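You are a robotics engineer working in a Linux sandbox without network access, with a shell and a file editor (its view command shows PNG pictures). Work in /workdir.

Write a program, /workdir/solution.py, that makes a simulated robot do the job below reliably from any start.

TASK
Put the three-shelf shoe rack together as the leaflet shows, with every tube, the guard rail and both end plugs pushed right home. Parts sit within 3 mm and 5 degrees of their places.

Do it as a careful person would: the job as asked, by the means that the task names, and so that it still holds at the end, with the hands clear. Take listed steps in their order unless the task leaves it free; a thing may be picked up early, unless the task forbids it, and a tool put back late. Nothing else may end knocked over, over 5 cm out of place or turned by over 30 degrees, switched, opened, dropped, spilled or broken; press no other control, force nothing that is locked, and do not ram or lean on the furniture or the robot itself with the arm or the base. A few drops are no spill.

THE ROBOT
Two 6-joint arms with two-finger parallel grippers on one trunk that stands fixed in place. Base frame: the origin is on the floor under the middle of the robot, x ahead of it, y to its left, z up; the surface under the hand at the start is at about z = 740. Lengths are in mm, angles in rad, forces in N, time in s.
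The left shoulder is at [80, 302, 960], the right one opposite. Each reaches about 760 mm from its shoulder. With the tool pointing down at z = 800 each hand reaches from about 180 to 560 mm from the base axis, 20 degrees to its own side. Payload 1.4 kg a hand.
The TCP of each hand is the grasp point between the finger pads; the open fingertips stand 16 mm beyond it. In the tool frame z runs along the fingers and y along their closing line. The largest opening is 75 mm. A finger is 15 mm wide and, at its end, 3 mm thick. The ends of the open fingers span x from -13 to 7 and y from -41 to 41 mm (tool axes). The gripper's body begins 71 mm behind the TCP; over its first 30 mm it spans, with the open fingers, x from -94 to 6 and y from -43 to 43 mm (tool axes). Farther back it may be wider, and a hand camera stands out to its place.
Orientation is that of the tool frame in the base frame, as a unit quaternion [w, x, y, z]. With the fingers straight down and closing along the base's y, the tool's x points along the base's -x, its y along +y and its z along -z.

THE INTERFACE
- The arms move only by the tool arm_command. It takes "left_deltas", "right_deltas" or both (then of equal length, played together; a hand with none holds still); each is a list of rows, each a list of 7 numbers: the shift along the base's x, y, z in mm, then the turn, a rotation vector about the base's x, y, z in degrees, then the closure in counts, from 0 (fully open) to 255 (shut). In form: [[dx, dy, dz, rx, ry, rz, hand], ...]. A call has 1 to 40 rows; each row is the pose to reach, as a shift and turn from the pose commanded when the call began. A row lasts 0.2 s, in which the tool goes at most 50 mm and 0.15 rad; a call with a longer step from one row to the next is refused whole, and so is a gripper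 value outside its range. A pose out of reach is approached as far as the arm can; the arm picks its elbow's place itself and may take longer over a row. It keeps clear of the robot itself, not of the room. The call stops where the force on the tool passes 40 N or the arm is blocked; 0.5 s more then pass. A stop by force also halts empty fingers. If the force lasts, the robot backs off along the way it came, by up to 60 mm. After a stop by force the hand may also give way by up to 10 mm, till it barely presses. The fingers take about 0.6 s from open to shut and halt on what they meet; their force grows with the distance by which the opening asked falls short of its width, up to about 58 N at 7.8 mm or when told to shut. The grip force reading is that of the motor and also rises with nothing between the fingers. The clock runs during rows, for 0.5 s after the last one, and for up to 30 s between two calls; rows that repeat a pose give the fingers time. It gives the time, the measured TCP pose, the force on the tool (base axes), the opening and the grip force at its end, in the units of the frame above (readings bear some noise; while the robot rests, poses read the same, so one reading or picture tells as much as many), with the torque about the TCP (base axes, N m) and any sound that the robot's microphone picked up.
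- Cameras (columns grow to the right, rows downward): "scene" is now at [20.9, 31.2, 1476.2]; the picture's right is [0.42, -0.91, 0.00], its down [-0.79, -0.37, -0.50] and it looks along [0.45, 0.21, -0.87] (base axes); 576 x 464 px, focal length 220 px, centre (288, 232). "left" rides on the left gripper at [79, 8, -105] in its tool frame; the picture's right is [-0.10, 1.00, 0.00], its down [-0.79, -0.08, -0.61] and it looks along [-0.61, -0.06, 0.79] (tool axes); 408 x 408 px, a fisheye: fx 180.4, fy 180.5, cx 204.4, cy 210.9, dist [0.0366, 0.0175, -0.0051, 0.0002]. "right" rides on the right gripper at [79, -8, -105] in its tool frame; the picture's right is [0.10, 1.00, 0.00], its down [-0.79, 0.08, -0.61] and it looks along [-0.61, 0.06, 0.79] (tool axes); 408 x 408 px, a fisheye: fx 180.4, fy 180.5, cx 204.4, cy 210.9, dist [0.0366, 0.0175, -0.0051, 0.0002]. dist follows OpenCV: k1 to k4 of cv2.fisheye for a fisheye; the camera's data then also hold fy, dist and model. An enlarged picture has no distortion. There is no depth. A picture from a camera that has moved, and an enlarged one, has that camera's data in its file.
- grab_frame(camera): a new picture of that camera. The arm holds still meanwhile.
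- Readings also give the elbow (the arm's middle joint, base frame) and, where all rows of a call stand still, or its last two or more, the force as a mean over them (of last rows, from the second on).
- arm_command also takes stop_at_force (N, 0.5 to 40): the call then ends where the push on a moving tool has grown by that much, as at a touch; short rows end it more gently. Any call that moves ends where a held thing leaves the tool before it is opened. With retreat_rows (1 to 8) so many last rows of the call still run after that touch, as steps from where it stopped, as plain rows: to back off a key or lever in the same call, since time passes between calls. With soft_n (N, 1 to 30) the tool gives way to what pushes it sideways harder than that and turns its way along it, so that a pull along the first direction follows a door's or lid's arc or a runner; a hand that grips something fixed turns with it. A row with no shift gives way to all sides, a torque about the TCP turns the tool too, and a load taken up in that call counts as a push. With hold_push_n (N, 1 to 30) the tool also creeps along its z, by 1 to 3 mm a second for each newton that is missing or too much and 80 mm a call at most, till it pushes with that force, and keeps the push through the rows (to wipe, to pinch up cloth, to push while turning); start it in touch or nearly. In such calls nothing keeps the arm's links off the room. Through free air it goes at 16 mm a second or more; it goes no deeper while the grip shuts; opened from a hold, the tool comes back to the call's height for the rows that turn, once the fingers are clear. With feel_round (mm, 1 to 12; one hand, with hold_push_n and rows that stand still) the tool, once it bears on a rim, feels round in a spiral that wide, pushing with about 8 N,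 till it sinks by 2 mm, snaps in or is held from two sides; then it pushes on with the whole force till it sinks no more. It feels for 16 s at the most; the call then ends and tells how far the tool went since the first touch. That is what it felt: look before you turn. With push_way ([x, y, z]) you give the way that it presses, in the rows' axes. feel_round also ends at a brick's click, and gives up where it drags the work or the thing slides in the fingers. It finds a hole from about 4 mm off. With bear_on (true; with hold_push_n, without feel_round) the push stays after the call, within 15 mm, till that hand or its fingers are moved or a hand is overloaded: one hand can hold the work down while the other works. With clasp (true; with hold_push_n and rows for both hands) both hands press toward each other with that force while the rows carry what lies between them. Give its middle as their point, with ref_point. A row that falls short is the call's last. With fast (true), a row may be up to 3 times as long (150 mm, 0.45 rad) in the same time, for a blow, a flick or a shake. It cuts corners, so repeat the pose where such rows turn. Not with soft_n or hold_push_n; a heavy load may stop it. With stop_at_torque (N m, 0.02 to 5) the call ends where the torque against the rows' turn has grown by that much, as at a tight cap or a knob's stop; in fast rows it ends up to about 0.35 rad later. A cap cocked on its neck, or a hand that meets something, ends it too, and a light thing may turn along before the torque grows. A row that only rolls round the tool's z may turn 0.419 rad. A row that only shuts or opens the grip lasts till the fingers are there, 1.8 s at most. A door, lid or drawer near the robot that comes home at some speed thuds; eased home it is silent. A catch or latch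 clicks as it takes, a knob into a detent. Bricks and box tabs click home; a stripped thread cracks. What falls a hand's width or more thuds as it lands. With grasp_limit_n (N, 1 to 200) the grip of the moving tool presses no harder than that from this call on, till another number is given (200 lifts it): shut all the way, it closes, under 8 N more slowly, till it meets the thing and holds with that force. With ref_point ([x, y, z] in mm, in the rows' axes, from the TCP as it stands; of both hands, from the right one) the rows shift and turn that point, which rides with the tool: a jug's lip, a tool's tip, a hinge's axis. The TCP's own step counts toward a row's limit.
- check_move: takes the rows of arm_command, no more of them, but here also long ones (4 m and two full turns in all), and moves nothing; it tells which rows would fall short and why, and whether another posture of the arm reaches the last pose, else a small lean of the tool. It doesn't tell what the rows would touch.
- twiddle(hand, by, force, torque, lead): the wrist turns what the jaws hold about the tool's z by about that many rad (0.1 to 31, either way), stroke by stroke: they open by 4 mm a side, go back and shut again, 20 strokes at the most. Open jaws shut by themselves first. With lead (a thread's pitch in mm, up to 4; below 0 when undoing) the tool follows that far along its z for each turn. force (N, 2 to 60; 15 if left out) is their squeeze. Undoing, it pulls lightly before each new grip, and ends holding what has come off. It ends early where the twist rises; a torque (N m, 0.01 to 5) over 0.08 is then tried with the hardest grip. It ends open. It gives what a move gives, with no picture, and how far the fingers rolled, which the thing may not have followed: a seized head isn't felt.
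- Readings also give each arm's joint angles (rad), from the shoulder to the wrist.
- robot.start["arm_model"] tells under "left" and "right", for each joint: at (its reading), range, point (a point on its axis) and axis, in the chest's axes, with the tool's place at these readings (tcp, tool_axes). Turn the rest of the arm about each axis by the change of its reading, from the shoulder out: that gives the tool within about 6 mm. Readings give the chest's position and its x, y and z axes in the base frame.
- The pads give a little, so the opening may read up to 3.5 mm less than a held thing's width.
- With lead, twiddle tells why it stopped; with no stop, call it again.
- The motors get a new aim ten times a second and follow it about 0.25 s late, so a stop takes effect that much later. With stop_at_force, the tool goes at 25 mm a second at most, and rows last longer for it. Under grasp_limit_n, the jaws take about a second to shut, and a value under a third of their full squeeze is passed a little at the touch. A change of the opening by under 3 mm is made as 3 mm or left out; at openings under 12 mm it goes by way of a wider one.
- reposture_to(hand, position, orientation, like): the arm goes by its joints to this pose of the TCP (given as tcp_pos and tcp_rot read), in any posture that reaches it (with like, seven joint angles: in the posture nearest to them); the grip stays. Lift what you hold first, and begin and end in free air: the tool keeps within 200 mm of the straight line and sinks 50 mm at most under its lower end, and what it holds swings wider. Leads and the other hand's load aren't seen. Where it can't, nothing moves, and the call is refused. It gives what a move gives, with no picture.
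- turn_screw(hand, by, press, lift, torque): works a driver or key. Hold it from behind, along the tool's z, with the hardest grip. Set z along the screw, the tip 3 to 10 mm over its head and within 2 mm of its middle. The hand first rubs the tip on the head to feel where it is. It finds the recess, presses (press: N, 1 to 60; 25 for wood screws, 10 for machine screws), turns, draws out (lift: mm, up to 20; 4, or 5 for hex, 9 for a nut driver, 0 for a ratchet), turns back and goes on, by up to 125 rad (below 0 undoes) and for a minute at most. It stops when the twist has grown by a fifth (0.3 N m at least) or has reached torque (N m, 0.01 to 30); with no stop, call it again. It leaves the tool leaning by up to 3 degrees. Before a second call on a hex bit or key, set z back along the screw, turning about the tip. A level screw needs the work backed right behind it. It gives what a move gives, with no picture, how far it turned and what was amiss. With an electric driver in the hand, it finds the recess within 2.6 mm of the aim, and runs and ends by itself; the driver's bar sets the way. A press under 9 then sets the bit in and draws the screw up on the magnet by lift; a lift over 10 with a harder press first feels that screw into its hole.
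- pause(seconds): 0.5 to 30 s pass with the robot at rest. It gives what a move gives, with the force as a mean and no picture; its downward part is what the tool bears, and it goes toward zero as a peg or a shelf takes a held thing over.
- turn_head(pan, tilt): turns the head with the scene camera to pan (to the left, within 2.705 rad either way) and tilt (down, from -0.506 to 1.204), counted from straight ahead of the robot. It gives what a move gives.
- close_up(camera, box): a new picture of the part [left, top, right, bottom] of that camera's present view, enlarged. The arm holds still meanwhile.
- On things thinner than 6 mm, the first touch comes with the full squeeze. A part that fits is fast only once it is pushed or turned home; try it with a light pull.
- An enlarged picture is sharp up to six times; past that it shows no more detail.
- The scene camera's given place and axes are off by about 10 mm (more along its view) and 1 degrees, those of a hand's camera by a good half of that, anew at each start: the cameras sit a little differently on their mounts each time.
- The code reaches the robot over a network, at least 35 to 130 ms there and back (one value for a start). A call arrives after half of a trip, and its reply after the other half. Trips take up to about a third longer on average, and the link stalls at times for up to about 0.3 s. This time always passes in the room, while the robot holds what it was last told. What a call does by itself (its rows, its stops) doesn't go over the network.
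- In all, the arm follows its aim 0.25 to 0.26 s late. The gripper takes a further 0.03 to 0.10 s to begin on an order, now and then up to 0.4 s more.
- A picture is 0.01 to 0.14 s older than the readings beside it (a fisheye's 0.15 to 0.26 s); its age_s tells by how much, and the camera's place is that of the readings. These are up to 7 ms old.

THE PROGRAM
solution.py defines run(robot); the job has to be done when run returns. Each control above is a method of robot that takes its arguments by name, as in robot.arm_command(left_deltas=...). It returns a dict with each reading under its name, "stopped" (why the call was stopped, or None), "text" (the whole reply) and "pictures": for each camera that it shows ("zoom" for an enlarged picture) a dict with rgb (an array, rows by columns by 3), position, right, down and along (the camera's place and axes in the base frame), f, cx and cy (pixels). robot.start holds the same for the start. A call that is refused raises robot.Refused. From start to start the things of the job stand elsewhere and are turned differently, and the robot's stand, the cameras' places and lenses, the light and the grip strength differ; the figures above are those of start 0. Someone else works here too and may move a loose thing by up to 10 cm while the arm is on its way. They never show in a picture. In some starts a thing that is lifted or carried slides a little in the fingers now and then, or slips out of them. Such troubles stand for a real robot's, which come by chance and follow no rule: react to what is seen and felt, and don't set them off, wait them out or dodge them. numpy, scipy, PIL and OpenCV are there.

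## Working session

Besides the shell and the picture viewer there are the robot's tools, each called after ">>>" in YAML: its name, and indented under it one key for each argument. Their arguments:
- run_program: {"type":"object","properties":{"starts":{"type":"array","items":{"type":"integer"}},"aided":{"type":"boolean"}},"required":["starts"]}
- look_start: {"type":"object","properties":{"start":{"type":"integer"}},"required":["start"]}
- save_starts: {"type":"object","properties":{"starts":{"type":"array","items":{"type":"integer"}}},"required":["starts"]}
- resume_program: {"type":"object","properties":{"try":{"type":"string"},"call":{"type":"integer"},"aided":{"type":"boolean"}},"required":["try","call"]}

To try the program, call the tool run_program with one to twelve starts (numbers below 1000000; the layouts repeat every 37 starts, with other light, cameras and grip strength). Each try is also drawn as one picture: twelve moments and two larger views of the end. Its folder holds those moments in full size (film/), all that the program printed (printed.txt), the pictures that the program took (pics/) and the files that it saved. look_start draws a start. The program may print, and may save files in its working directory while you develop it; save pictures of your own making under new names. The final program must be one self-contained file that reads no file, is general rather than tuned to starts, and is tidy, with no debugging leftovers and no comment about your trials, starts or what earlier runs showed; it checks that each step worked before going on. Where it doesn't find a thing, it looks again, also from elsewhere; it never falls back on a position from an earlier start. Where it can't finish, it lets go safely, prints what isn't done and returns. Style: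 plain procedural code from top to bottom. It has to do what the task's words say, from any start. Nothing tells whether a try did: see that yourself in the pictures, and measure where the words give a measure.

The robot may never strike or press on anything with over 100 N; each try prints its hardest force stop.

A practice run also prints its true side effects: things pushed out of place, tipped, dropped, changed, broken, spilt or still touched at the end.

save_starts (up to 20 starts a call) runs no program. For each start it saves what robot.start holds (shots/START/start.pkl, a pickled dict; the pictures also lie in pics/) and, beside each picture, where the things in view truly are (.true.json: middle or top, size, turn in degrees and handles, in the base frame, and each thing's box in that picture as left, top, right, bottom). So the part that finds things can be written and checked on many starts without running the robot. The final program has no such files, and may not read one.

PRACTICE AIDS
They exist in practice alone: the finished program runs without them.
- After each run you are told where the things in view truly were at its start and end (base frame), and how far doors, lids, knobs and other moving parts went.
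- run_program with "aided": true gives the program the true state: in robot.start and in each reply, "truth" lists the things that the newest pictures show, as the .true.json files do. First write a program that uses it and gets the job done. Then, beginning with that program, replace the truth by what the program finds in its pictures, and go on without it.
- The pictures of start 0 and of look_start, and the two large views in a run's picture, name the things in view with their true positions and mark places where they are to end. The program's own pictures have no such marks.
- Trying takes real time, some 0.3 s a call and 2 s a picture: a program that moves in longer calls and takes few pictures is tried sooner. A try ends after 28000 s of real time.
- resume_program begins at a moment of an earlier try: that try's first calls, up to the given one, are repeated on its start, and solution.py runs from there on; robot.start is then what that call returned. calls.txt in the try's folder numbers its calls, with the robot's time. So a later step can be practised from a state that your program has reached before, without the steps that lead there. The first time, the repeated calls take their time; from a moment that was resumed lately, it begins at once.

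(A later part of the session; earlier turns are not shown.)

```bash
cd /workdir && cat src/steps.py | sed -n 520,960p
```

```text
def see_post(level, k):
    """Where the top of the tube in socket k is, if that shows, and whether its shaft shows."""
    T, skip = post_top(level, k), [('post', level, k), *named('wall')]
    picture = close_view('scene', put(T, [[0, 0, 0], [0, 0, -60]]), 20)
    belief = dict(T=T, cov=spread([2, 2, 0.05], 0.3))
    top = belief['T'][:3, 3] if see_mouth(belief, picture, np.zeros(3), TUBE_MOUTH, skip) else None
    shaft = see_sides(belief, picture, [0, 0, -8], [0, 0, -40], TUBE_RADIUS, skip)
    told('post', belief, T)  # DEV
    return top, shaft


def count_posts(level):
    """Bring up to date which sockets of a shelf hold a tube."""
    for k in range(4):
        top, shaft = see_post(level, k)
        if top is not None and shaft and (level, k) not in S['posts']:
            S['posts'].append((level, k))
        if top is None and not shaft and (level, k) in S['posts']:
            S['posts'].remove((level, k))
    map_things()


def place_tubes(level):
    for k in [k for end in ends_from_right(level) for k in end_sockets(level, end)[::-1]]:
        if (level, k) not in S['posts']:
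            place_tube(level, k)
    park('left')
    see_rack()
    count_posts(level)
    if len(S['posts']) < 4 * level + 4:
        raise Failed('a tube does not stand in its socket')


# ---------------------------------------------------------------- the panels

PANEL_LOAD = 0.6, np.array([0, 0, -60.0]), np.insert(grid(-112, 112, -112, -10, 17).reshape(-1, 3)[:, [0, 2, 1]], 3, 10, axis=1)
NEAR_SLEEVE, FAR_SLEEVE = np.array([-HALF_WIDTH, 0, 0]), np.array([HALF_WIDTH, 0, 0])
SLEEVE_DOWN = np.array([0, 0, -PANEL_HEIGHT])
SLEEVE_WIDTH = (12.0, 17.0)
PANEL_HOVER = 22.0
SLEEVE_APPROACH = shift(z=-42)


def panel_between(near, far):
    """Pose of an upright panel whose sleeves' lower ends are at these points."""
    return flat(*(near + far) / 2 - SLEEVE_DOWN, np.arctan2(*(far - near)[1::-1]))


def see_standing_panel(n):
    """Exact pose of a panel on the board, which may lean."""
    T, skip = S['panels'][n], named('panel')
    picture = close_view('scene', put(T, [NEAR_SLEEVE, FAR_SLEEVE, NEAR_SLEEVE + SLEEVE_DOWN]), 20)
    belief = dict(T=T, cov=spread([2, 2, 0.5], [4, 0.1, 1]))
    seen = [see_mouth(belief, picture, sleeve, SLEEVE_MOUTH, skip) for sleeve in (NEAR_SLEEVE, FAR_SLEEVE)]
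    see_sides(belief, picture, NEAR_SLEEVE - 12 * UP, NEAR_SLEEVE - 100 * UP, SLEEVE_RADIUS, list(S['boxes']))
    told('standing', belief, T)  # DEV
    if not any(seen):
        raise Failed('a panel is no longer where it was')
    return belief['T']


def plan_panel(seat):
    """Which panel to take, and the tool's pose in its frame, for a panel that is to sit at `seat`.
    The outer panels go first: only the inner ones allow the flat grip that the upper level needs."""
    hover = shift(z=TUBE_LENGTH - SOCKET_DEPTH + PANEL_HOVER) @ seat
    rows = [T[0, 3] for T in S['panels']]
    wanted = (min if len(rows) == 3 else max)(rows, default=0)

    def rate(option, least):
        n, G = option
        T = S['panels'][n]
        placing = ease('left', [hover @ G, seat @ G, seat @ G @ shift(z=-45)], 26, skip=named('post'), least=least)
        return min(placing, ease('left', [T @ G, T @ G @ SLEEVE_APPROACH, shift(z=38) @ T @ G], 22, skip=named('panel'), least=least)) if placing > least else -9

    grips = [(abs(pitch - 45) / 300 + depth / 400 - yaw / 100, tool(NEAR_SLEEVE - depth * UP, yaw, pitch) @ shift(z=yaw / 4))
             for pitch in range(20, 70, 5) for depth in (13, 35, 50, 62) for yaw in (0, -6, -11, -15)]
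    best, worth = easiest([(cost + abs(wanted - T[0, 3]) / 80, (n, G)) for n, T in enumerate(S['panels']) for cost, G in grips], rate, -0.5)
    if best is None:
        raise Failed('no panel is found that can be brought to the rack')
    note('plan panel', best[0], np.degrees(np.arcsin(-best[1][2, 2])), np.degrees(np.arctan2(best[1][1, 2], best[1][0, 2])), best[1][:3, 3], worth)  # DEV
    return best


def far_sleeve_shows(T, q):
    """1 if, with the panel at T and the left arm in this posture, the arm hides nothing round the far sleeve from the scene camera."""
    centres, radii = balls('left', q, S['left']['gap'], None)
    sight = np.linspace(S['scene'][:3, 3], put(T, [FAR_SLEEVE - 8 * UP, FAR_SLEEVE + SLEEVE_DOWN]), 60).reshape(-1, 3)
    return min(1, (cdist(sight, centres) - radii).min() / 22)


def far_sleeve_in_sight():
    """Points along the held panel's far sleeve that the hand's camera sees past the near sleeve and the fingers."""
    T, camera = held_at('left'), camera_of('left')[:3, 3]
    centres, radii = (v[FIRST_FINGER_BALL:FIRST_LOAD_BALL] for v in present_balls('left'))
    aside = put(inv(T), camera)[1]
    points = np.linspace(FAR_SLEEVE - 115 * UP, FAR_SLEEVE - 8 * UP, 16)
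    sight = np.linspace(camera, put(T, points + [0, np.copysign(SLEEVE_RADIUS, aside), 0]), 60)
    free = (np.linalg.norm(sight[:, :, None] - centres, axis=3) > radii).all((0, 2))
    points = points[np.cumprod(free) > 0]
    return points if abs(aside) > 20 and len(points) > 8 else points[:0]


def see_far_sleeve(belief, whole=None):
    """Work the far sleeve's outer edge into a belief about the held panel, from a camera that shows it."""
    T, points = belief['T'], far_sleeve_in_sight()
    if far_sleeve_shows(T, S['left']['q']) > 0.5:
        whole = whole or close_view('scene', put(T, [FAR_SLEEVE, FAR_SLEEVE + SLEEVE_DOWN]), 40)
        if see_cloth_edge(belief, whole, FAR_SLEEVE - 115 * UP, FAR_SLEEVE - 8 * UP, SLEEVE_RADIUS):
            return True
    return len(points) > 0 and see_cloth_edge(belief, close_view('left', put(T, points), 40), points[0], points[-1], SLEEVE_RADIUS)


def see_held_panel(mouth=None):
    """Measure how the panel lies in the fingers. With `mouth`, measure it against that top of a tube."""
    T, skip = held_at('left'), named('post')
    near_end = put(T, NEAR_SLEEVE + SLEEVE_DOWN)
    close = close_view('left', [near_end if mouth is None else mouth, near_end + 62 * UP], 14)
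    whole = close_view('scene', put(T, [NEAR_SLEEVE - 30 * UP, FAR_SLEEVE, NEAR_SLEEVE + SLEEVE_DOWN, FAR_SLEEVE + SLEEVE_DOWN]), 36)
    if mouth is not None:
        sight_mouth('left', close, mouth, TUBE_MOUTH)
    belief = held_belief('left', [2.5, 2, 2.5], [1, 1.5, 1])
    belief['cov'] += carried(spread(0, [0, 0, 3]), shift(HALF_WIDTH))
    T = belief['T']  # DEV
    see_sides(belief, close, NEAR_SLEEVE - 115 * UP, NEAR_SLEEVE - 60 * UP, SLEEVE_RADIUS, skip, 0.5)
    see_end(belief, close, NEAR_SLEEVE + SLEEVE_DOWN, -UP, SLEEVE_RADIUS, skip)
    add_arm_doubt(belief, 'left')
    see_sides(belief, whole, NEAR_SLEEVE - 115 * UP, NEAR_SLEEVE - 12 * UP, SLEEVE_RADIUS, skip, 0.5)
    see_end(belief, whole, NEAR_SLEEVE + SLEEVE_DOWN, -UP, SLEEVE_RADIUS, skip)
    see_far_sleeve(belief, whole)
    told('panel', belief, T, NEAR_SLEEVE + SLEEVE_DOWN, FAR_SLEEVE + SLEEVE_DOWN)  # DEV
    seen_held('left', belief['T'])
    held_truth('panel', [0, 0, -61])  # DEV


def see_panel_twist():
    """Measure how far the held panel has turned about its near sleeve. Says how far that puts the far one off."""
    T = held_at('left')
    belief = dict(T=T, cov=carried(spread(0.1, [0.1, 0.1, 3]), shift(HALF_WIDTH)))
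    see_far_sleeve(belief)
    seen_held('left', belief['T'])
    told('twist', belief, T, FAR_SLEEVE + SLEEVE_DOWN)  # DEV
    return np.linalg.norm(put(belief['T'], FAR_SLEEVE) - put(T, FAR_SLEEVE))


def bring_panel_to(hover):
    """Carry the held panel to `hover`. If the hand would hide its far sleeve there, it is shown to the scene camera on the way."""
    arm = S['left']

    def rate(T, least):
        G = tool_for('left', T)
        return min(ease('left', [G], arm['gap'], arm['held'], least=least), far_sleeve_shows(T, joints_for('left', G, 2)[0]))

    shown, worth = easiest([(abs(angle) / 300 + abs(y) / 1000 + x / 1000, shift(-x, y) @ about(put(hover, NEAR_SLEEVE), np.radians(angle) * UP) @ hover)
                            for angle in range(-45, 16, 15) for x in (0, 40) for y in range(0, 321, 80)], rate)
    note('show panel', twist(inv(hover) @ shown), worth)  # DEV
    if not len(far_sleeve_in_sight()) and far_sleeve_shows(hover, reach('left', tool_for('left', hover))) < 0.7 and worth > 0:
        travel('left', tool_for('left', shown))
        see_held_panel()
    travel('left', tool_for('left', hover))


def sleeve_misses(near, far):
    """Where the lower ends of the held panel's sleeves are, from the tops of their tubes."""
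    return put(held_at('left'), [NEAR_SLEEVE + SLEEVE_DOWN, FAR_SLEEVE + SLEEVE_DOWN]) - [near, far]


def thread_far_sleeve(near, far, upright, tilted):
    """With the near sleeve on its tube, lower the far one, trying round about till it goes down. Says whether it did."""
    for ahead, aside in ((0, 0), (0, 0), (0, 3.5), (0, -3.5), (2.5, 0), (-2.5, 0), (0, 7), (0, -7)):
        tried = shift(*ahead * upright[:3, 0]) @ about(near, aside / (2 * HALF_WIDTH) * UP)
        for _ in range(3):
            off = see_panel_twist()
            settle('left', tool_for('left', shift(z=-10) @ tried @ tilted), put(S['left']['held']['pose'], FAR_SLEEVE + SLEEVE_DOWN), (1.5, 3), 2)
            if off < 4:
                break
        line('left', tool_for('left', shift(z=-20) @ tried @ upright), 3, touch=True)
        note('panel down', ahead, aside, sleeve_misses(near, far).ravel())  # DEV
        depths = -sleeve_misses(near, far)[:, 2]
        if depths.min() > 10 or depths[0] < 7:
            see_panel_twist()
            return depths.min() > 10 and np.linalg.norm(sleeve_misses(near, far)[1, :2]) < 5.5
        line('left', tool_for('left', shift(z=-10) @ tried @ tilted), 5)
    return False


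def slide_panel_on(near, far):
    """Thread the held panel's sleeves over two tubes, the near one first."""
    upright = panel_between(near, far)
    tilted = about(near, upright[:3, 1] * -0.075) @ upright
    for _ in range(4):
        bring_panel_to(shift(z=PANEL_HOVER) @ upright)
        see_held_panel(near)
        tip = put(S['left']['held']['pose'], NEAR_SLEEVE + SLEEVE_DOWN)
        line('left', tool_for('left', shift(z=6) @ tilted), 8)
        e = settle('left', tool_for('left', shift(z=4) @ tilted), tip, within=(0.6, 2))
        note('panel above', e, sleeve_misses(near, far).ravel())  # DEV
        line('left', tool_for('left', shift(z=-11) @ tilted), 3, touch=True)
        note('near sleeve', sleeve_misses(near, far).ravel())  # DEV
        if sleeve_misses(near, far)[0, 2] < -6 and thread_far_sleeve(near, far, upright, tilted):
            return
        note('MISHAP panel goes up again')  # DEV
        line('left', shift(z=PANEL_HOVER - sleeve_misses(near, far)[:, 2].min()) @ where('left'), 8)
    raise Failed('a panel does not go over its tubes')


def panel_seat(level, end):
    return panel_between(*[socket(level, k) for k in end_sockets(level, end)])


def see_wall(level, end):
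    """Pose of the panel at one end of a shelf, and for each sleeve whether it is right down round its tube."""
    T, skip = panel_seat(level, end), list(S['boxes'])
    picture = close_view('scene', put(T, [NEAR_SLEEVE, FAR_SLEEVE, NEAR_SLEEVE + SLEEVE_DOWN]), 25)
    belief = dict(T=T, cov=carried(spread([0.7, 0.7, 3], [0.3, 0.3, 2.5]), shift(HALF_WIDTH)))
    see_end(belief, picture, NEAR_SLEEVE + SLEEVE_DOWN, -UP, SLEEVE_RADIUS, skip)
    down = belief['T'][2, 3] < T[2, 3] + 4.5
    see_sides(belief, picture, 0.8 * NEAR_SLEEVE, 0.88 * FAR_SLEEVE, 1.5, skip, 0.7)
    rims = []
    for top in put(T, [NEAR_SLEEVE, FAR_SLEEVE]):
        front = flat(*top, np.arctan2(*(S['scene'][:3, 3] - top)[1::-1]))
        rims.append(blueness(picture, put(front, grid(5.5, 7.5, -3.5, 3.5, 1, 0.5))))
    note('  rims', np.array(rims))  # DEV
    told('wall', belief, T, NEAR_SLEEVE, FAR_SLEEVE)  # DEV
    return belief['T'], [down and rim > 0.25 for rim in rims]


def lift_panel(T, G, skip):
    """Take the panel at T by its near sleeve and lift it off what it stands on."""
    grip('left', T, T @ G, T @ G @ SLEEVE_APPROACH, 22, SLEEVE_WIDTH, lambda: rod_is_there(T @ shift(*NEAR_SLEEVE), SLEEVE_RADIUS, skip))
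    take_up('left', T, PANEL_LOAD)
    line('left', shift(z=35) @ T @ G, 10)
    rise('left', TUBE_LENGTH - SOCKET_DEPTH + PANEL_HOVER - 35, 25)


def tube_tops(level, end):
    """The tops of the near and the far tube at one end of a shelf."""
    seen = [(see_post(level, k)[0], post_top(level, k)[:3, 3]) for k in end_sockets(level, end)]
    return [planned if top is None else top for top, planned in seen]


def place_panel(level, end):
    near, far = tube_tops(level, end)
    if not S['left']['held']:
        n, G = plan_panel(panel_seat(level, end))
        lift_panel(see_standing_panel(n), G, named('panel'))
        del S['panels'][n]
    for _ in range(3):
        map_things()
        G = inv(S['left']['held']['pose'])
        slide_panel_on(near, far)
        line('left', tool_for('left', shift(z=-3) @ panel_seat(level, end)), 15, touch=True)
        note('panel seated', (put(held_at('left'), [NEAR_SLEEVE, FAR_SLEEVE]) - put(panel_seat(level, end), [NEAR_SLEEVE, FAR_SLEEVE])).ravel())  # DEV
        let_go('left', 26)
        S['walls'].append((level, end))
        map_things()
        back_off('left')
        park('left')
        see_rack()
        T, sleeves_down = see_wall(level, end)
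        if all(sleeves_down):
            return
        note('MISHAP panel is not down', sleeves_down)  # DEV
        near, far = tube_tops(level, end)
        S['walls'].remove((level, end))
        lift_panel(T, G, named('wall') + named('post'))
    raise Failed('a panel does not go over both its tubes')


def place_panels(level):
    for end in ends_from_right(level):
        if (level, end) not in S['walls']:
            place_panel(level, end)


# ---------------------------------------------------------------- the upper shelves

def see_loose_shelf(n):
    """Bring a loose shelf's pose up to date. Says how far it has moved."""
    old = S['loose'][n]
    new = find_shelf_near(old)
    S['loose'][n] = new
    map_things()
    return np.linalg.norm(put(new, SOCKETS) - put(old, SOCKETS), axis=1).max()


def see_held_shelf(hand, rough=False):
    T = see_shelf(held_at(hand), spread(12, 3), rough)
    if T is None and not rough:
        return see_held_shelf(hand, True)
    if T is not None:
        note('held shelf', twist(inv(held_at(hand)) @ T) * [1, 1, 1, 57.3, 57.3, 57.3])  # DEV
        seen_held(hand, T)
    return T is not None


def shelf_seat(level):
    return shift(z=PITCH) @ S['rack'][level - 1]


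def corner_misses(T, target):
    return put(T, SOCKETS) - put(target, SOCKETS)


def lift_shelf(hand, G):
    """Take the next loose shelf by an end bar and lift it off the table."""
    T = S['loose'][0]
    grip(hand, T, T @ G, shift(z=40) @ T @ G, 28, BAR_WIDTH, lambda: see_loose_shelf(0) < 3)
    del S['loose'][0]
    take_up(hand, T, SHELF_LOAD)
    line(hand, tool_for(hand, shift(z=3) @ T), 2)
    line(hand, tool_for(hand, shift(z=60) @ T), 12)
    see_held_shelf(hand, True)


def giving_grips(T, end, least):
    """The grips by which the right hand can lift a shelf at T and leave room on that end bar for the left one."""
    side = np.sign(S['rack'][0][0, 1])
    return [G for G in (bar_grip(end, side, 72, 70), bar_grip(end, side, 70, 76))
            if ease('right', [T @ G, shift(z=120) @ T @ G], 28, skip=[('loose', 0)]) > least]


def push_shelf_out(end):
    """Push the next loose shelf away from the robot's trunk, with the right hand's shut fingers in the slot beside an end bar."""
    T = S['loose'][0]
    by = next((by for by in range(10, 66, 5) if giving_grips(shift(by) @ T, end, 0.7)), 0)
    tip = put(T, [end * (HALF_LENGTH - 11.5), 0, -17])
    options = [(lean / 100 + abs(pitch - 80) / 300, about(tip, [0, np.radians(lean), 0]) @ tool(tip, 90, pitch) @ shift(z=-FINGER_CORNER[2]))
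               for lean in (20, 25, 30, 35) for pitch in (70, 80, 90)]
    G, worth = easiest(options, lambda G, least: ease('right', [shift(z=35) @ G, G, shift(by + 12) @ G], 0, skip=[('loose', 0)], least=least), -0.5)
    if G is None or not by:
        raise Failed('neither hand can take the shelf')
    note('push shelf', by, G[:3, 2], worth)  # DEV
    fingers('right', 0)
    travel('right', shift(z=35) @ G)
    if see_loose_shelf(0) < 3:
        settle('right', shift(z=16) @ G)
        line('right', G, 4, touch=True)
        note('  in slot', where('right')[:3, 3] - G[:3, 3])  # DEV
        line('right', shift(by + 12) @ G, 4, touch=True)
        line('right', shift(by, 0, 50) @ G, 10)
        S['loose'][0] = shift(by) @ T
    park('right')
    see_loose_shelf(0)


def fetch_shelf(grips, rate_placing):
    """Lift the next loose shelf with the right hand and pass it to the left one, on the same end bar."""
    side = np.sign(S['rack'][0][0, 1])
    end = min((-1, 1), key=lambda end: np.linalg.norm(put(S['loose'][0], [end * HALF_LENGTH, 0, 0]) - S['right']['point'][0]))
    for _ in range(3):
        if not giving_grips(S['loose'][0], end, 0):
            push_shelf_out(end)
    takings = [easiest([(cost, G) for cost, G in grips if G[0, 3] * end > 0 and side * G[1, 3] == along], rate_placing, 0)[0] for along in (-70, -60)]
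    giving, plan = plan_hand_over(giving_grips(S['loose'][0], end, 0), [(G, shift(y=-10 * side, z=35) @ G) for G in takings if G is not None], SHELF_LOAD, 28)
    lift_shelf('right', giving)
    hand_over(*plan, 28, BAR_WIDTH, see_held_shelf, shift(z=RIM_Z - TABLE_Z))


def lower_shelf(level):
    """Set the held shelf on the four tubes below it, so that every corner goes down."""
    seat = shelf_seat(level)
    above = shift(z=SOCKET_DEPTH + 6) @ seat
    for _ in range(3):
        for _ in range(5):
            see_held_shelf('left')
            misses = corner_misses(held_at('left'), above)
            note('shelf misses', misses.T.ravel())  # DEV
            if np.abs(misses[:, :2]).max() < 1.5 and np.abs(misses[:, 2]).max() < 3:
                break
            line('left', tool_for('left', above), min(8, 0.5 + np.abs(misses).max() / 3))
        line('left', tool_for('left', shift(z=8) @ seat), 2.5, touch=True)
        S['left']['held']['weight'] = 0
        line('left', tool_for('left', shift(z=-6) @ seat), 2.5, touch=True)
        see_held_shelf('left')
        misses = corner_misses(held_at('left'), seat)
        note('shelf down', misses.T.ravel())  # DEV
        if misses[:, 2].max() < 10:
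            return
        line('left', tool_for('left', shift(z=15) @ above), 4)
    raise Failed('a shelf does not go onto its tubes')


def take_shelf(hover, seat):
    if not S['loose']:
        raise Failed('a shelf is not to be found')
    see_loose_shelf(0)
    T = S['loose'][0]
    grips = [(abs(along + 30) / 400 + abs(pitch - 40) / 300, bar_grip(end, np.sign(seat[0, 1]), along, pitch)) for end in (-1, 1)
             for along in range(-70, 40, 10) for pitch in range(15, 66, 3) if (along + 106) * np.tan(np.radians(pitch)) > 17]

    def rate_placing(G, least):
        return ease('left', [hover @ G, seat @ G], 28, least=least)

    def rate_direct(G, least):
        return min(rate_placing(G, least), ease('left', [T @ G, shift(z=60) @ T @ G], 28, skip=[('loose', 0), 'table'], least=least))

    G, worth = easiest(grips, rate_direct, -0.3)
    if G is not None: note('shelf grip', twist(G), np.degrees(np.arcsin(-G[2, 2])), worth)  # DEV
    if G is None:
        fetch_shelf(grips, rate_placing)
    else:
        lift_shelf('left', G)


def seat_shelf(level):
    """Check that every corner of a shelf is right down on its tube, and press on one that is not."""
    for _ in range(4):
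        park('left')
        T = see_shelf(S['rack'][level], spread(10, 2))
        if T is None:
            raise Failed('a shelf is not where it was put')
        heights = corner_misses(T, S['rack'][level])[:, 2]
        note('shelf sits', corner_misses(T, S['rack'][level]).T.ravel())  # DEV
        if heights.max() < 2.5:
            return
        press_on(put(T, SOCKETS[heights.argmax()]), 15)
    raise Failed('a shelf does not go right down')


def place_shelf(level):
    if len(S['rack']) == level:
        seat = shelf_seat(level)
        hover = shift(z=SOCKET_DEPTH + 30) @ seat
        if not S['left']['held']:
            take_shelf(hover, seat)
        travel('left', tool_for('left', hover), 22)
        lower_shelf(level)
        let_go('left', 28)
        S['rack'].append(seat)
        map_things()
        draw_away('left', 35 * UP - 20 * where('left')[:3, 2], 12)
    seat_shelf(level)


# ---------------------------------------------------------------- the guard rail

RAIL_LOAD = 0.6, np.array([0, 0, -10.0]), np.array([[x, 0, 0, 8.0] for x in range(-200, 201, 20)]
                                                   + [[end * HALF_LENGTH, 0, z, 8] for end in (-1, 1) for z in range(-70, 0, 15)])
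RAIL_TIPS = np.array([[-HALF_LENGTH, 0, -RAIL_HEIGHT], [HALF_LENGTH, 0, -RAIL_HEIGHT]])
HOLDER_WIDTH = (16.0, 24.0)
```

```bash
cd /workdir && cat src/steps.py | sed -n 960,1353p
```

```text
def see_rail(belief, standing, skip):
    """Work the rail's bar and legs into a belief, and their tips unless it stands. Gives the picture of each leg that was seen."""
    pictures = [None, None]
    for n in (1, 0):
        tip, top = RAIL_TIPS[n], RAIL_TIPS[n] * [1, 1, 0]
        picture = close_view('scene', put(belief['T'], [top, tip - 15 * UP, 0.5 * top]), 25)
        see_sides(belief, picture, 0.45 * top, 0.85 * top, TUBE_RADIUS, skip)
        if see_sides(belief, picture, top - 30 * UP, tip + (22 if standing else 2) * UP, TUBE_RADIUS, skip):
            pictures[n] = picture
            if not standing:
                see_end(belief, picture, tip, -UP, TUBE_RADIUS, skip, plain=True)
    return pictures


def see_held_rail(hand):
    belief = held_belief(hand, 2.5, [1.5, 3.5 if hand == 'right' else 1.5, 1.5])
    T = belief['T']  # DEV
    pictures = see_rail(belief, False, named('rack'))
    told('held rail', belief, T, *RAIL_TIPS)  # DEV
    seen_held(hand, belief['T'])
    return pictures


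def far_sockets():
    return np.array([socket(2, end_sockets(2, end)[1]) for end in ends_from_right(2)])


def rail_seat(mouths):
    return flat(*mouths.mean(0) + (RAIL_HEIGHT - SOCKET_DEPTH) * UP, np.arctan2(*(mouths[1] - mouths[0])[1::-1]))


def insert_rail():
    mouths, taken = far_sockets(), S['left']['held']
    for _ in range(4):
        for _ in range(5):
            S['left']['held'] = taken
            for mouth, picture in zip(mouths, see_held_rail('left')):
                seen, score = find_ring(picture, picture['from'], mouth, 5, *SOCKET_MOUTH[:3]) if picture else (mouth, 0)
                note('  mouth', seen - mouth, score)  # DEV
                mouth[:] = seen if score > SOCKET_MOUTH[3] else mouth
            seat = rail_seat(mouths)
            above = shift(z=SOCKET_DEPTH + 8) @ seat
            misses = put(held_at('left'), RAIL_TIPS) - put(above, RAIL_TIPS)
            note('rail misses', misses.ravel())  # DEV
            if np.abs(misses[:, :2]).max() < 1.5 and np.abs(misses[:, 2]).max() < 3.5:
                break
            line('left', tool_for('left', above), min(8, 0.5 + np.abs(misses).max() / 3))
        line('left', tool_for('left', shift(z=4) @ seat), 2.5, touch=True)
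        depths = (mouths - put(held_at('left'), RAIL_TIPS))[:, 2]
        note('rail half', (put(held_at('left'), RAIL_TIPS) - mouths).ravel())  # DEV
        if depths.min() > 3:
            line('left', tool_for('left', shift(z=-8) @ seat), 4, touch=True)
            press('left', -5 * UP, hold=2)
            note('rail down', (put(held_at('left'), RAIL_TIPS) - mouths).ravel())  # DEV
            return
        line('left', tool_for('left', shift(z=6) @ above), 5)
    raise Failed('the rail does not go into its sockets')


def see_standing_rail(*doubt):
    """Bring the pose of the rail on the board up to date. Says how far it has moved."""
    old = S['rail']
    belief = dict(T=old, cov=spread(*doubt))
    seen = see_rail(belief, True, ['rail'])
    told('rail stands', belief, old)  # DEV
    if not any(seen):
        raise Failed('the rail is not to be seen')
    S['rail'] = belief['T']
    map_things()
    return np.linalg.norm(S['rail'][:3, 3] - old[:3, 3])


def slide_board():
    """Draw the board a little away from the robot's trunk by one of its empty tube holders."""
    by, middle = S['slide'], np.mean(S['board'][2:])
    options = [(abs(p[1] - middle) / 300 + abs(pitch - 75) / 300, tool([*p, BOARD_Z + 21], heading, pitch))
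               for p in S['holders'] for heading in range(-90, 91, 15) for pitch in range(55, 91, 10)]
    G, worth = easiest(options, lambda G, least: ease('left', [G, shift(z=40) @ G, shift(by, 0, 40) @ G], 36, skip=['board'], least=least), -0.5)
    if G is None:
        raise Failed('the rail stands too near to the robot')
    note('slide board', G[:3, 3], G[:3, 2], worth)  # DEV
    grip('left', G, G, shift(z=40) @ G, 36, HOLDER_WIDTH, lambda: True)
    moved = haul('left', np.array([1.0, 0, 0]), by)
    note('  slid', moved, S['left']['gap'])  # DEV
    S.update(slide=by - moved, rail=shift(moved) @ S['rail'], board=S['board'] + [moved, moved, 0, 0], holders=np.add(S['holders'], [moved, 0]))
    map_things()
    fingers('left', 36)
    state('  opened')  # DEV
    rise('left', 40, 12)
    park('left')


def plan_rail_lift():
    """Grip of the right hand on the bar of the standing rail, or None."""
    T = S['rail']
    picks = [(along / 600 + abs(pitch - 60) / 300, tool([-along, 0, 0], 0, pitch)) for along in range(110, 171, 15) for pitch in range(40, 91, 10)]
    return easiest(picks, lambda G, least: ease('right', [T @ G, shift(z=100) @ T @ G], 26, skip=['rail'], least=least), 0.2 if S['slide'] > 8 else -1)[0]


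def draw_rail_out():
    """Stand the gripped rail upright and lift it out of its holders, bearing toward the far leg so that this does not jam."""
    T, S['rail'] = S['rail'], None
    take_up('right', T, RAIL_LOAD)
    upright = upright_at(T, put(T, RAIL_TIPS.mean(0)), RAIL_TIPS.mean(0))
    line('right', tool_for('right', shift(z=2) @ upright), 4)
    for _ in range(3):
        line('right', tool_for('right', upright @ shift(2, 0, 38)), 4)
        held = S['right']['held']
        see_held_rail('right')
        if put(held_at('right'), RAIL_TIPS[1])[2] > BOARD_Z + 27:
            S['right']['held'] = held
            return rise('right', 70, 20)
        note('MISHAP the far leg is not out')  # DEV
    line('right', tool_for('right', upright), 4, touch=True)
    let_go('right', 26)
    S['rail'] = T
    rise('right', 40, 12)
    raise Failed('the rail does not come out of its holders')


def take_rail(hover, seat):
    """Lift the rail with the right hand and pass it to the left one, which takes the middle of its bar."""
    if S['rail'] is None:
        raise Failed('the rail is not to be found')
    if S['slide'] > 8 and plan_rail_lift() is None:
        slide_board()
    see_standing_rail([12, 7, 1], [3, 0.1, 3])
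    T, giving = S['rail'], plan_rail_lift()
    if giving is None:
        raise Failed('the rail is out of reach')
    grips = [(abs(pitch - 10) / 300 + beyond / 100, tool(np.zeros(3), -90, pitch, 90) @ shift(z=-beyond)) for pitch in (0, 5, 10, 15) for beyond in (0, 5)]
    taking, worth = easiest(grips, lambda G, least: ease('left', [hover @ G, seat @ G], 26, least=least), -99)
    note('rail grips', twist(taking), worth, giving[:3, 3], np.degrees(np.arcsin(-giving[2, 2])))  # DEV
    giving, plan = plan_hand_over([giving], [(taking, taking @ shift(z=-45))], RAIL_LOAD, 26)
    grip('right', T, T @ giving, shift(z=40) @ T @ giving, 26, TUBE_WIDTH, lambda: see_standing_rail([12, 3, 1], [1.5, 0.1, 1]) < 5)
    draw_rail_out()
    hand_over(*plan, 26, TUBE_WIDTH, see_held_rail, rigid(turn([np.pi / 2, 0, 0]), 16 * UP))


def guard_heights():
    """How far the bar of the rail on the rack is above its seat, at either end."""
    seat, heights = rail_seat(far_sockets()), []
    for top in RAIL_TIPS * [1, 1, 0]:
        belief = dict(T=seat, cov=spread([0.1, 0.5, 6], [1, 1, 0.1]))
        if not see_sides(belief, close_view('scene', put(seat, [top, 0.45 * top]), 30), 0.45 * top, 0.85 * top, TUBE_RADIUS, list(S['boxes']), 0.5):
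            S['guard'] = None
            raise Failed('the rail does not stand on the rack')
        told('guard', belief, seat, 0.65 * top)  # DEV
        heights.append(put(belief['T'], 0.65 * top)[2] - seat[2, 3])
    return np.array(heights)


def place_rail():
    see_rack()
    if S['guard'] is None:
        seat = rail_seat(far_sockets())
        hover = shift(z=SOCKET_DEPTH + 16) @ seat
        if not S['left']['held']:
            take_rail(hover, seat)
        travel('left', tool_for('left', hover), 25)
        insert_rail()
        line('left', shift(z=0.5) @ where('left'), 5, touch=True)
        let_go('left', 26)
        S['guard'] = seat
        map_things()
        back_off('left')
    for _ in range(4):
        park('left')
        see_rack()
        heights = guard_heights()
        if heights.max() < 2:
            return
        note('MISHAP rail is not down', heights)  # DEV
        press_on(put(S['guard'], [0.3 * RAIL_TIPS[heights.argmax(), 0], 0, heights.mean() + TUBE_RADIUS]), 8)
    raise Failed('the rail does not go right down')


# ---------------------------------------------------------------- the plugs

PLUG_LOAD = 0.05, np.zeros(3), np.array([[0, 0, -8, 8.0], [0, 0, -20, 5]])
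PLUG_TIP = np.array([0, 0, -PLUG_LENGTH])
PLUG_STEM = PLUG_LENGTH - PLUG_HEAD
PLUG_WIDTH = (12.5, 15.6)


def plug_seating(mouth, pitch, least=-9.0):
    """Best tool pose that seats a plug, held at this pitch, in the socket at `mouth`, and its worth."""
    out, view = bearing('left', mouth), np.degrees(np.arctan2(*(mouth - S['scene'][:3, 3])[1::-1]))
    places = [(abs(yaw) / 300 + max(0, 30 - abs(out + yaw - view)) / 100, corner_at(mouth + 2 * UP, out + yaw, pitch)) for yaw in range(-48, 49, 12)]
    return easiest(places, lambda G, least: ease('left', [G, shift(z=PLUG_STEM + 14) @ G], 28, skip=named('rack'), least=least), least)


def plan_plug(T, mouth):
    """Tool pose that grips the plug at T by its head, so that it can be seated at `mouth`."""
    plans = {}

    def rate(pitch, least):
        picks = [(abs(yaw) / 400, corner_at(T[:3, 3] - (PLUG_HEAD - 2) * UP, bearing('left', T[:3, 3]) + yaw, pitch)) for yaw in range(-75, 76, 15)]
        plans[pitch], picking = easiest(picks, lambda G, least: ease('left', [G, shift(z=30) @ G], 28, skip=['board'], least=least), least)
        place, placing = plug_seating(mouth, pitch, least)
        return -9 if plans[pitch] is None or place is None else min(picking, placing)

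    pitch, worth = easiest([(abs(pitch - 48) / 300, pitch) for pitch in range(33, 76, 3)], rate, -0.3)
    if pitch is None:
        raise Failed('no plug can be brought to a socket')
    note('plan plug', pitch, worth)  # DEV
    return plans[pitch]


def see_standing_plug(T):
    belief = dict(T=T, cov=spread([2.5, 2.5, 0.01], 0.01))
    seen = see_plug(belief, close_view('scene', [T[:3, 3]], 25), list(S['boxes']))
    told('plug', belief, T)  # DEV
    return belief['T'] if seen else T


def plug_is_there(T):
    """Check a standing plug with the hand's camera, and let the arm learn from it."""
    picture = close_view('left', put(T, [[0, 0, 0], PLUG_TIP]), 16)
    belief = dict(T=T, cov=spread(2.7, 0.01))
    there = see_plug(belief, picture, ['board'])
    if there:
        learn_point('left', picture, put(T, -PLUG_HEAD * UP), put(belief['T'], -PLUG_HEAD * UP))
    told('there', belief, T)  # DEV
    return there


def see_plug_over(mouth):
    """Measure the held plug against a socket, with the hand's camera and the scene camera."""
    top = held_at('left')[:3, 3]
    near, far = close_view('left', [mouth - 3 * UP, top], 14), close_view('scene', [mouth, top], 16)
    sight_mouth('left', near, mouth, SOCKET_MOUTH)
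    belief = held_belief('left', [1.5, 1, 2], [0.5, 3, 0.5])
    T = belief['T']  # DEV
    see_plug_tip(belief, near)
    see_end(belief, near, -PLUG_HEAD * UP, -UP, PLUG_RADIUS, named('rack'))
    add_arm_doubt(belief, 'left')
    see_plug_tip(belief, far)
    told('held plug', belief, T, PLUG_TIP)  # DEV
    seen_held('left', belief['T'])
    held_truth('plug', [0, 0, -12.5])  # DEV


def insert_plug(mouth):
    for offset in ((0, 0), (0, 0), (2, 0), (-2, 0), (0, 2), (0, -2)):
        see_plug_over(mouth)
        tip = put(S['left']['held']['pose'], PLUG_TIP)
        at_mouth = shift(*mouth + [*offset, 0] - put(where('left'), tip)) @ where('left')
        line('left', shift(z=7) @ at_mouth, 5)
        e = settle('left', shift(z=5) @ at_mouth, tip)
        line('left', shift(z=-PLUG_STEM - 4) @ at_mouth, 3, touch=True)
        way = put(where('left'), tip) - mouth
        note('insert', e, way)  # DEV
        if way[2] < -4 and np.hypot(*way[:2]) < 5.5:
            return
        line('left', shift(z=14 - way[2]) @ where('left'), 6)
        line('left', shift(z=14) @ at_mouth, 6)
    raise Failed('a plug does not go into its socket')


def take_plug(mouth):
    if not S['plugs']:
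        raise Failed('a plug is not to be found')
    n = int(np.argmin([misses_at(T) for T in S['plugs']]))
    T = see_standing_plug(S['plugs'][n])
    G = plan_plug(T, mouth)
    grip('left', T, G, shift(z=30) @ G, 28, PLUG_WIDTH, lambda: plug_is_there(T))
    del S['plugs'][n]
    take_up('left', T, PLUG_LOAD)
    line('left', shift(z=30) @ where('left'), 8)


def plug_height(mouth):
    """How far the plug in a socket is above its seat, or None if none shows there."""
    T = shift(*mouth + PLUG_HEAD * UP)
    picture = close_view('scene', [mouth, T[:3, 3]], 22)
    belief = dict(T=T, cov=spread([0.7, 0.7, 4], 0.01))
    seen = see_plug(belief, picture, list(S['boxes']))
    head, sleeve = sample(picture, put(picture['from'], mouth + np.multiply.outer([[3, 5, 7, 9], [-14, -18, -22, -26]], UP)))[0].max(2)
    note('  dark', head, sleeve)  # DEV
    told('cap', belief, T)  # DEV
    return belief['T'][2, 3] - T[2, 3] if seen and np.median(head) < 0.6 * np.median(sleeve) else None


def place_plug(end):
    k = end_sockets(2, end)[0]
    if not S['left']['held']:
        take_plug(socket(2, k))
    place, _ = plug_seating(socket(2, k), np.degrees(np.arcsin(-S['left']['held']['pose'][2, 2])), -99)
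    travel('left', shift(z=PLUG_STEM + 14) @ place)
    insert_plug(socket(2, k))
    line('left', shift(z=0.5) @ where('left'), 5, touch=True)
    let_go('left', 28)
    line('left', shift(z=25) @ place, 8)
    height = 0
    for force in (10, 15, 22):
        press_on(socket(2, k) + (PLUG_HEAD + height) * UP, force)
        park('left')
        see_rack()
        height = plug_height(socket(2, k))
        if height is None:
            break
        if height < 2:
            return S['caps'].append(end)
    raise Failed('a plug does not sit in its socket')


def place_plugs():
    S['plugs'] = find_plugs(board_pictures(), S['board'], 2 - len(S['caps']) - in_hand(PLUG_LOAD))
    for end in ends_from_right(2):
        if end not in S['caps']:
            place_plug(end)


# ---------------------------------------------------------------- the whole job

def clear_hands():
    """Take both hands out of the way, opening an empty one that is close to something."""
    for hand in ('right', 'left'):
        arm = S[hand]
        if hand == 'right' and arm['held']:
            put_down(hand)
        if not arm['held'] and clearance(hand, arm['q'], arm['gap']) < 25 or not arm['held'] and arm['closure'] == 255:
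            fingers(hand, 30)
            back_off(hand, 50)
        park(hand)


def find_loose_shelves():
    """Look for the shelves that are neither in the rack nor in a hand."""
    count = 3 - len(S['rack']) - in_hand(SHELF_LOAD)
    if count:
        guesses = [T for T in search_print(whole_view('scene'), RIM_Z) if off_rack(T[:3, 3])]
        found = [see_shelf_on(T, RIM_Z, rough=True) for T in guesses[:count]]
        S['loose'] = sorted((levelled(T) for T in found if T is not None), key=lambda T: -T[1, 3])


def take_stock():
    """After a mishap, look anew where everything is."""
    clear_hands()
    see_rack()
    level = len(S['rack']) - 1
    find_loose_shelves()
    if level < 2:
        count_posts(level)
        look_at_board()
    elif S['guard'] is None and not in_hand(RAIL_LOAD):
        nearest = max(S['board'][0] - 100, PLATE_EDGE + S['left']['x'][FOOT][0] + 25)
        found = find_bar(board_pictures(), (nearest, S['board'][1] + 10), np.mean(S['board'][2:]) - 13)
        S['rail'] = S['rail'] if found is None else found
    map_things()


def carry_out(step, *arguments):
    """Work at a step of the leaflet, taking stock after every mishap."""
    for attempt in range(6):
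        try:
            if attempt:
                take_stock()
            return step(*arguments)
        except Exception as mishap:
            note('MISHAP', mishap if isinstance(mishap, Failed) else traceback.format_exc())  # DEV
            last = mishap
    raise last


def run(robot):
    S.update(robot=robot, lenses=robot.start['pictures'], boxes={}, chance=np.random.default_rng(0))
    for hand in ('left', 'right'):
        start_arm(hand)
    steps = [('the base shelf', bring_base_near),
             ('the lower tubes', place_tubes, 0), ('the lower panels', place_panels, 0), ('the middle shelf', place_shelf, 1),
             ('the upper tubes', place_tubes, 1), ('the upper panels', place_panels, 1), ('the top shelf', place_shelf, 2),
             ('the guard rail', place_rail), ('the end plugs', place_plugs)]
    try:
        get_ready()
        check('ready')  # DEV
        while steps:
            carry_out(*steps[0][1:])
            check(steps[0][0].split(' ', 1)[1].replace(' ', '_'))  # DEV
            del steps[0]
        print('The rack is put together.')
    except Exception as mishap:
        note('STOP', mishap if isinstance(mishap, Failed) else traceback.format_exc())  # DEV
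        print(f"Stopped, as {mishap}. Not done: {', '.join(step[0] for step in steps)}.")
    for hand in ('left', 'right'):
        try:
            if S[hand]['held']:
                put_down(hand)
            park(hand)
        except Exception as mishap:
            print(f'The {hand} hand stays where it is, as {mishap}.')
```

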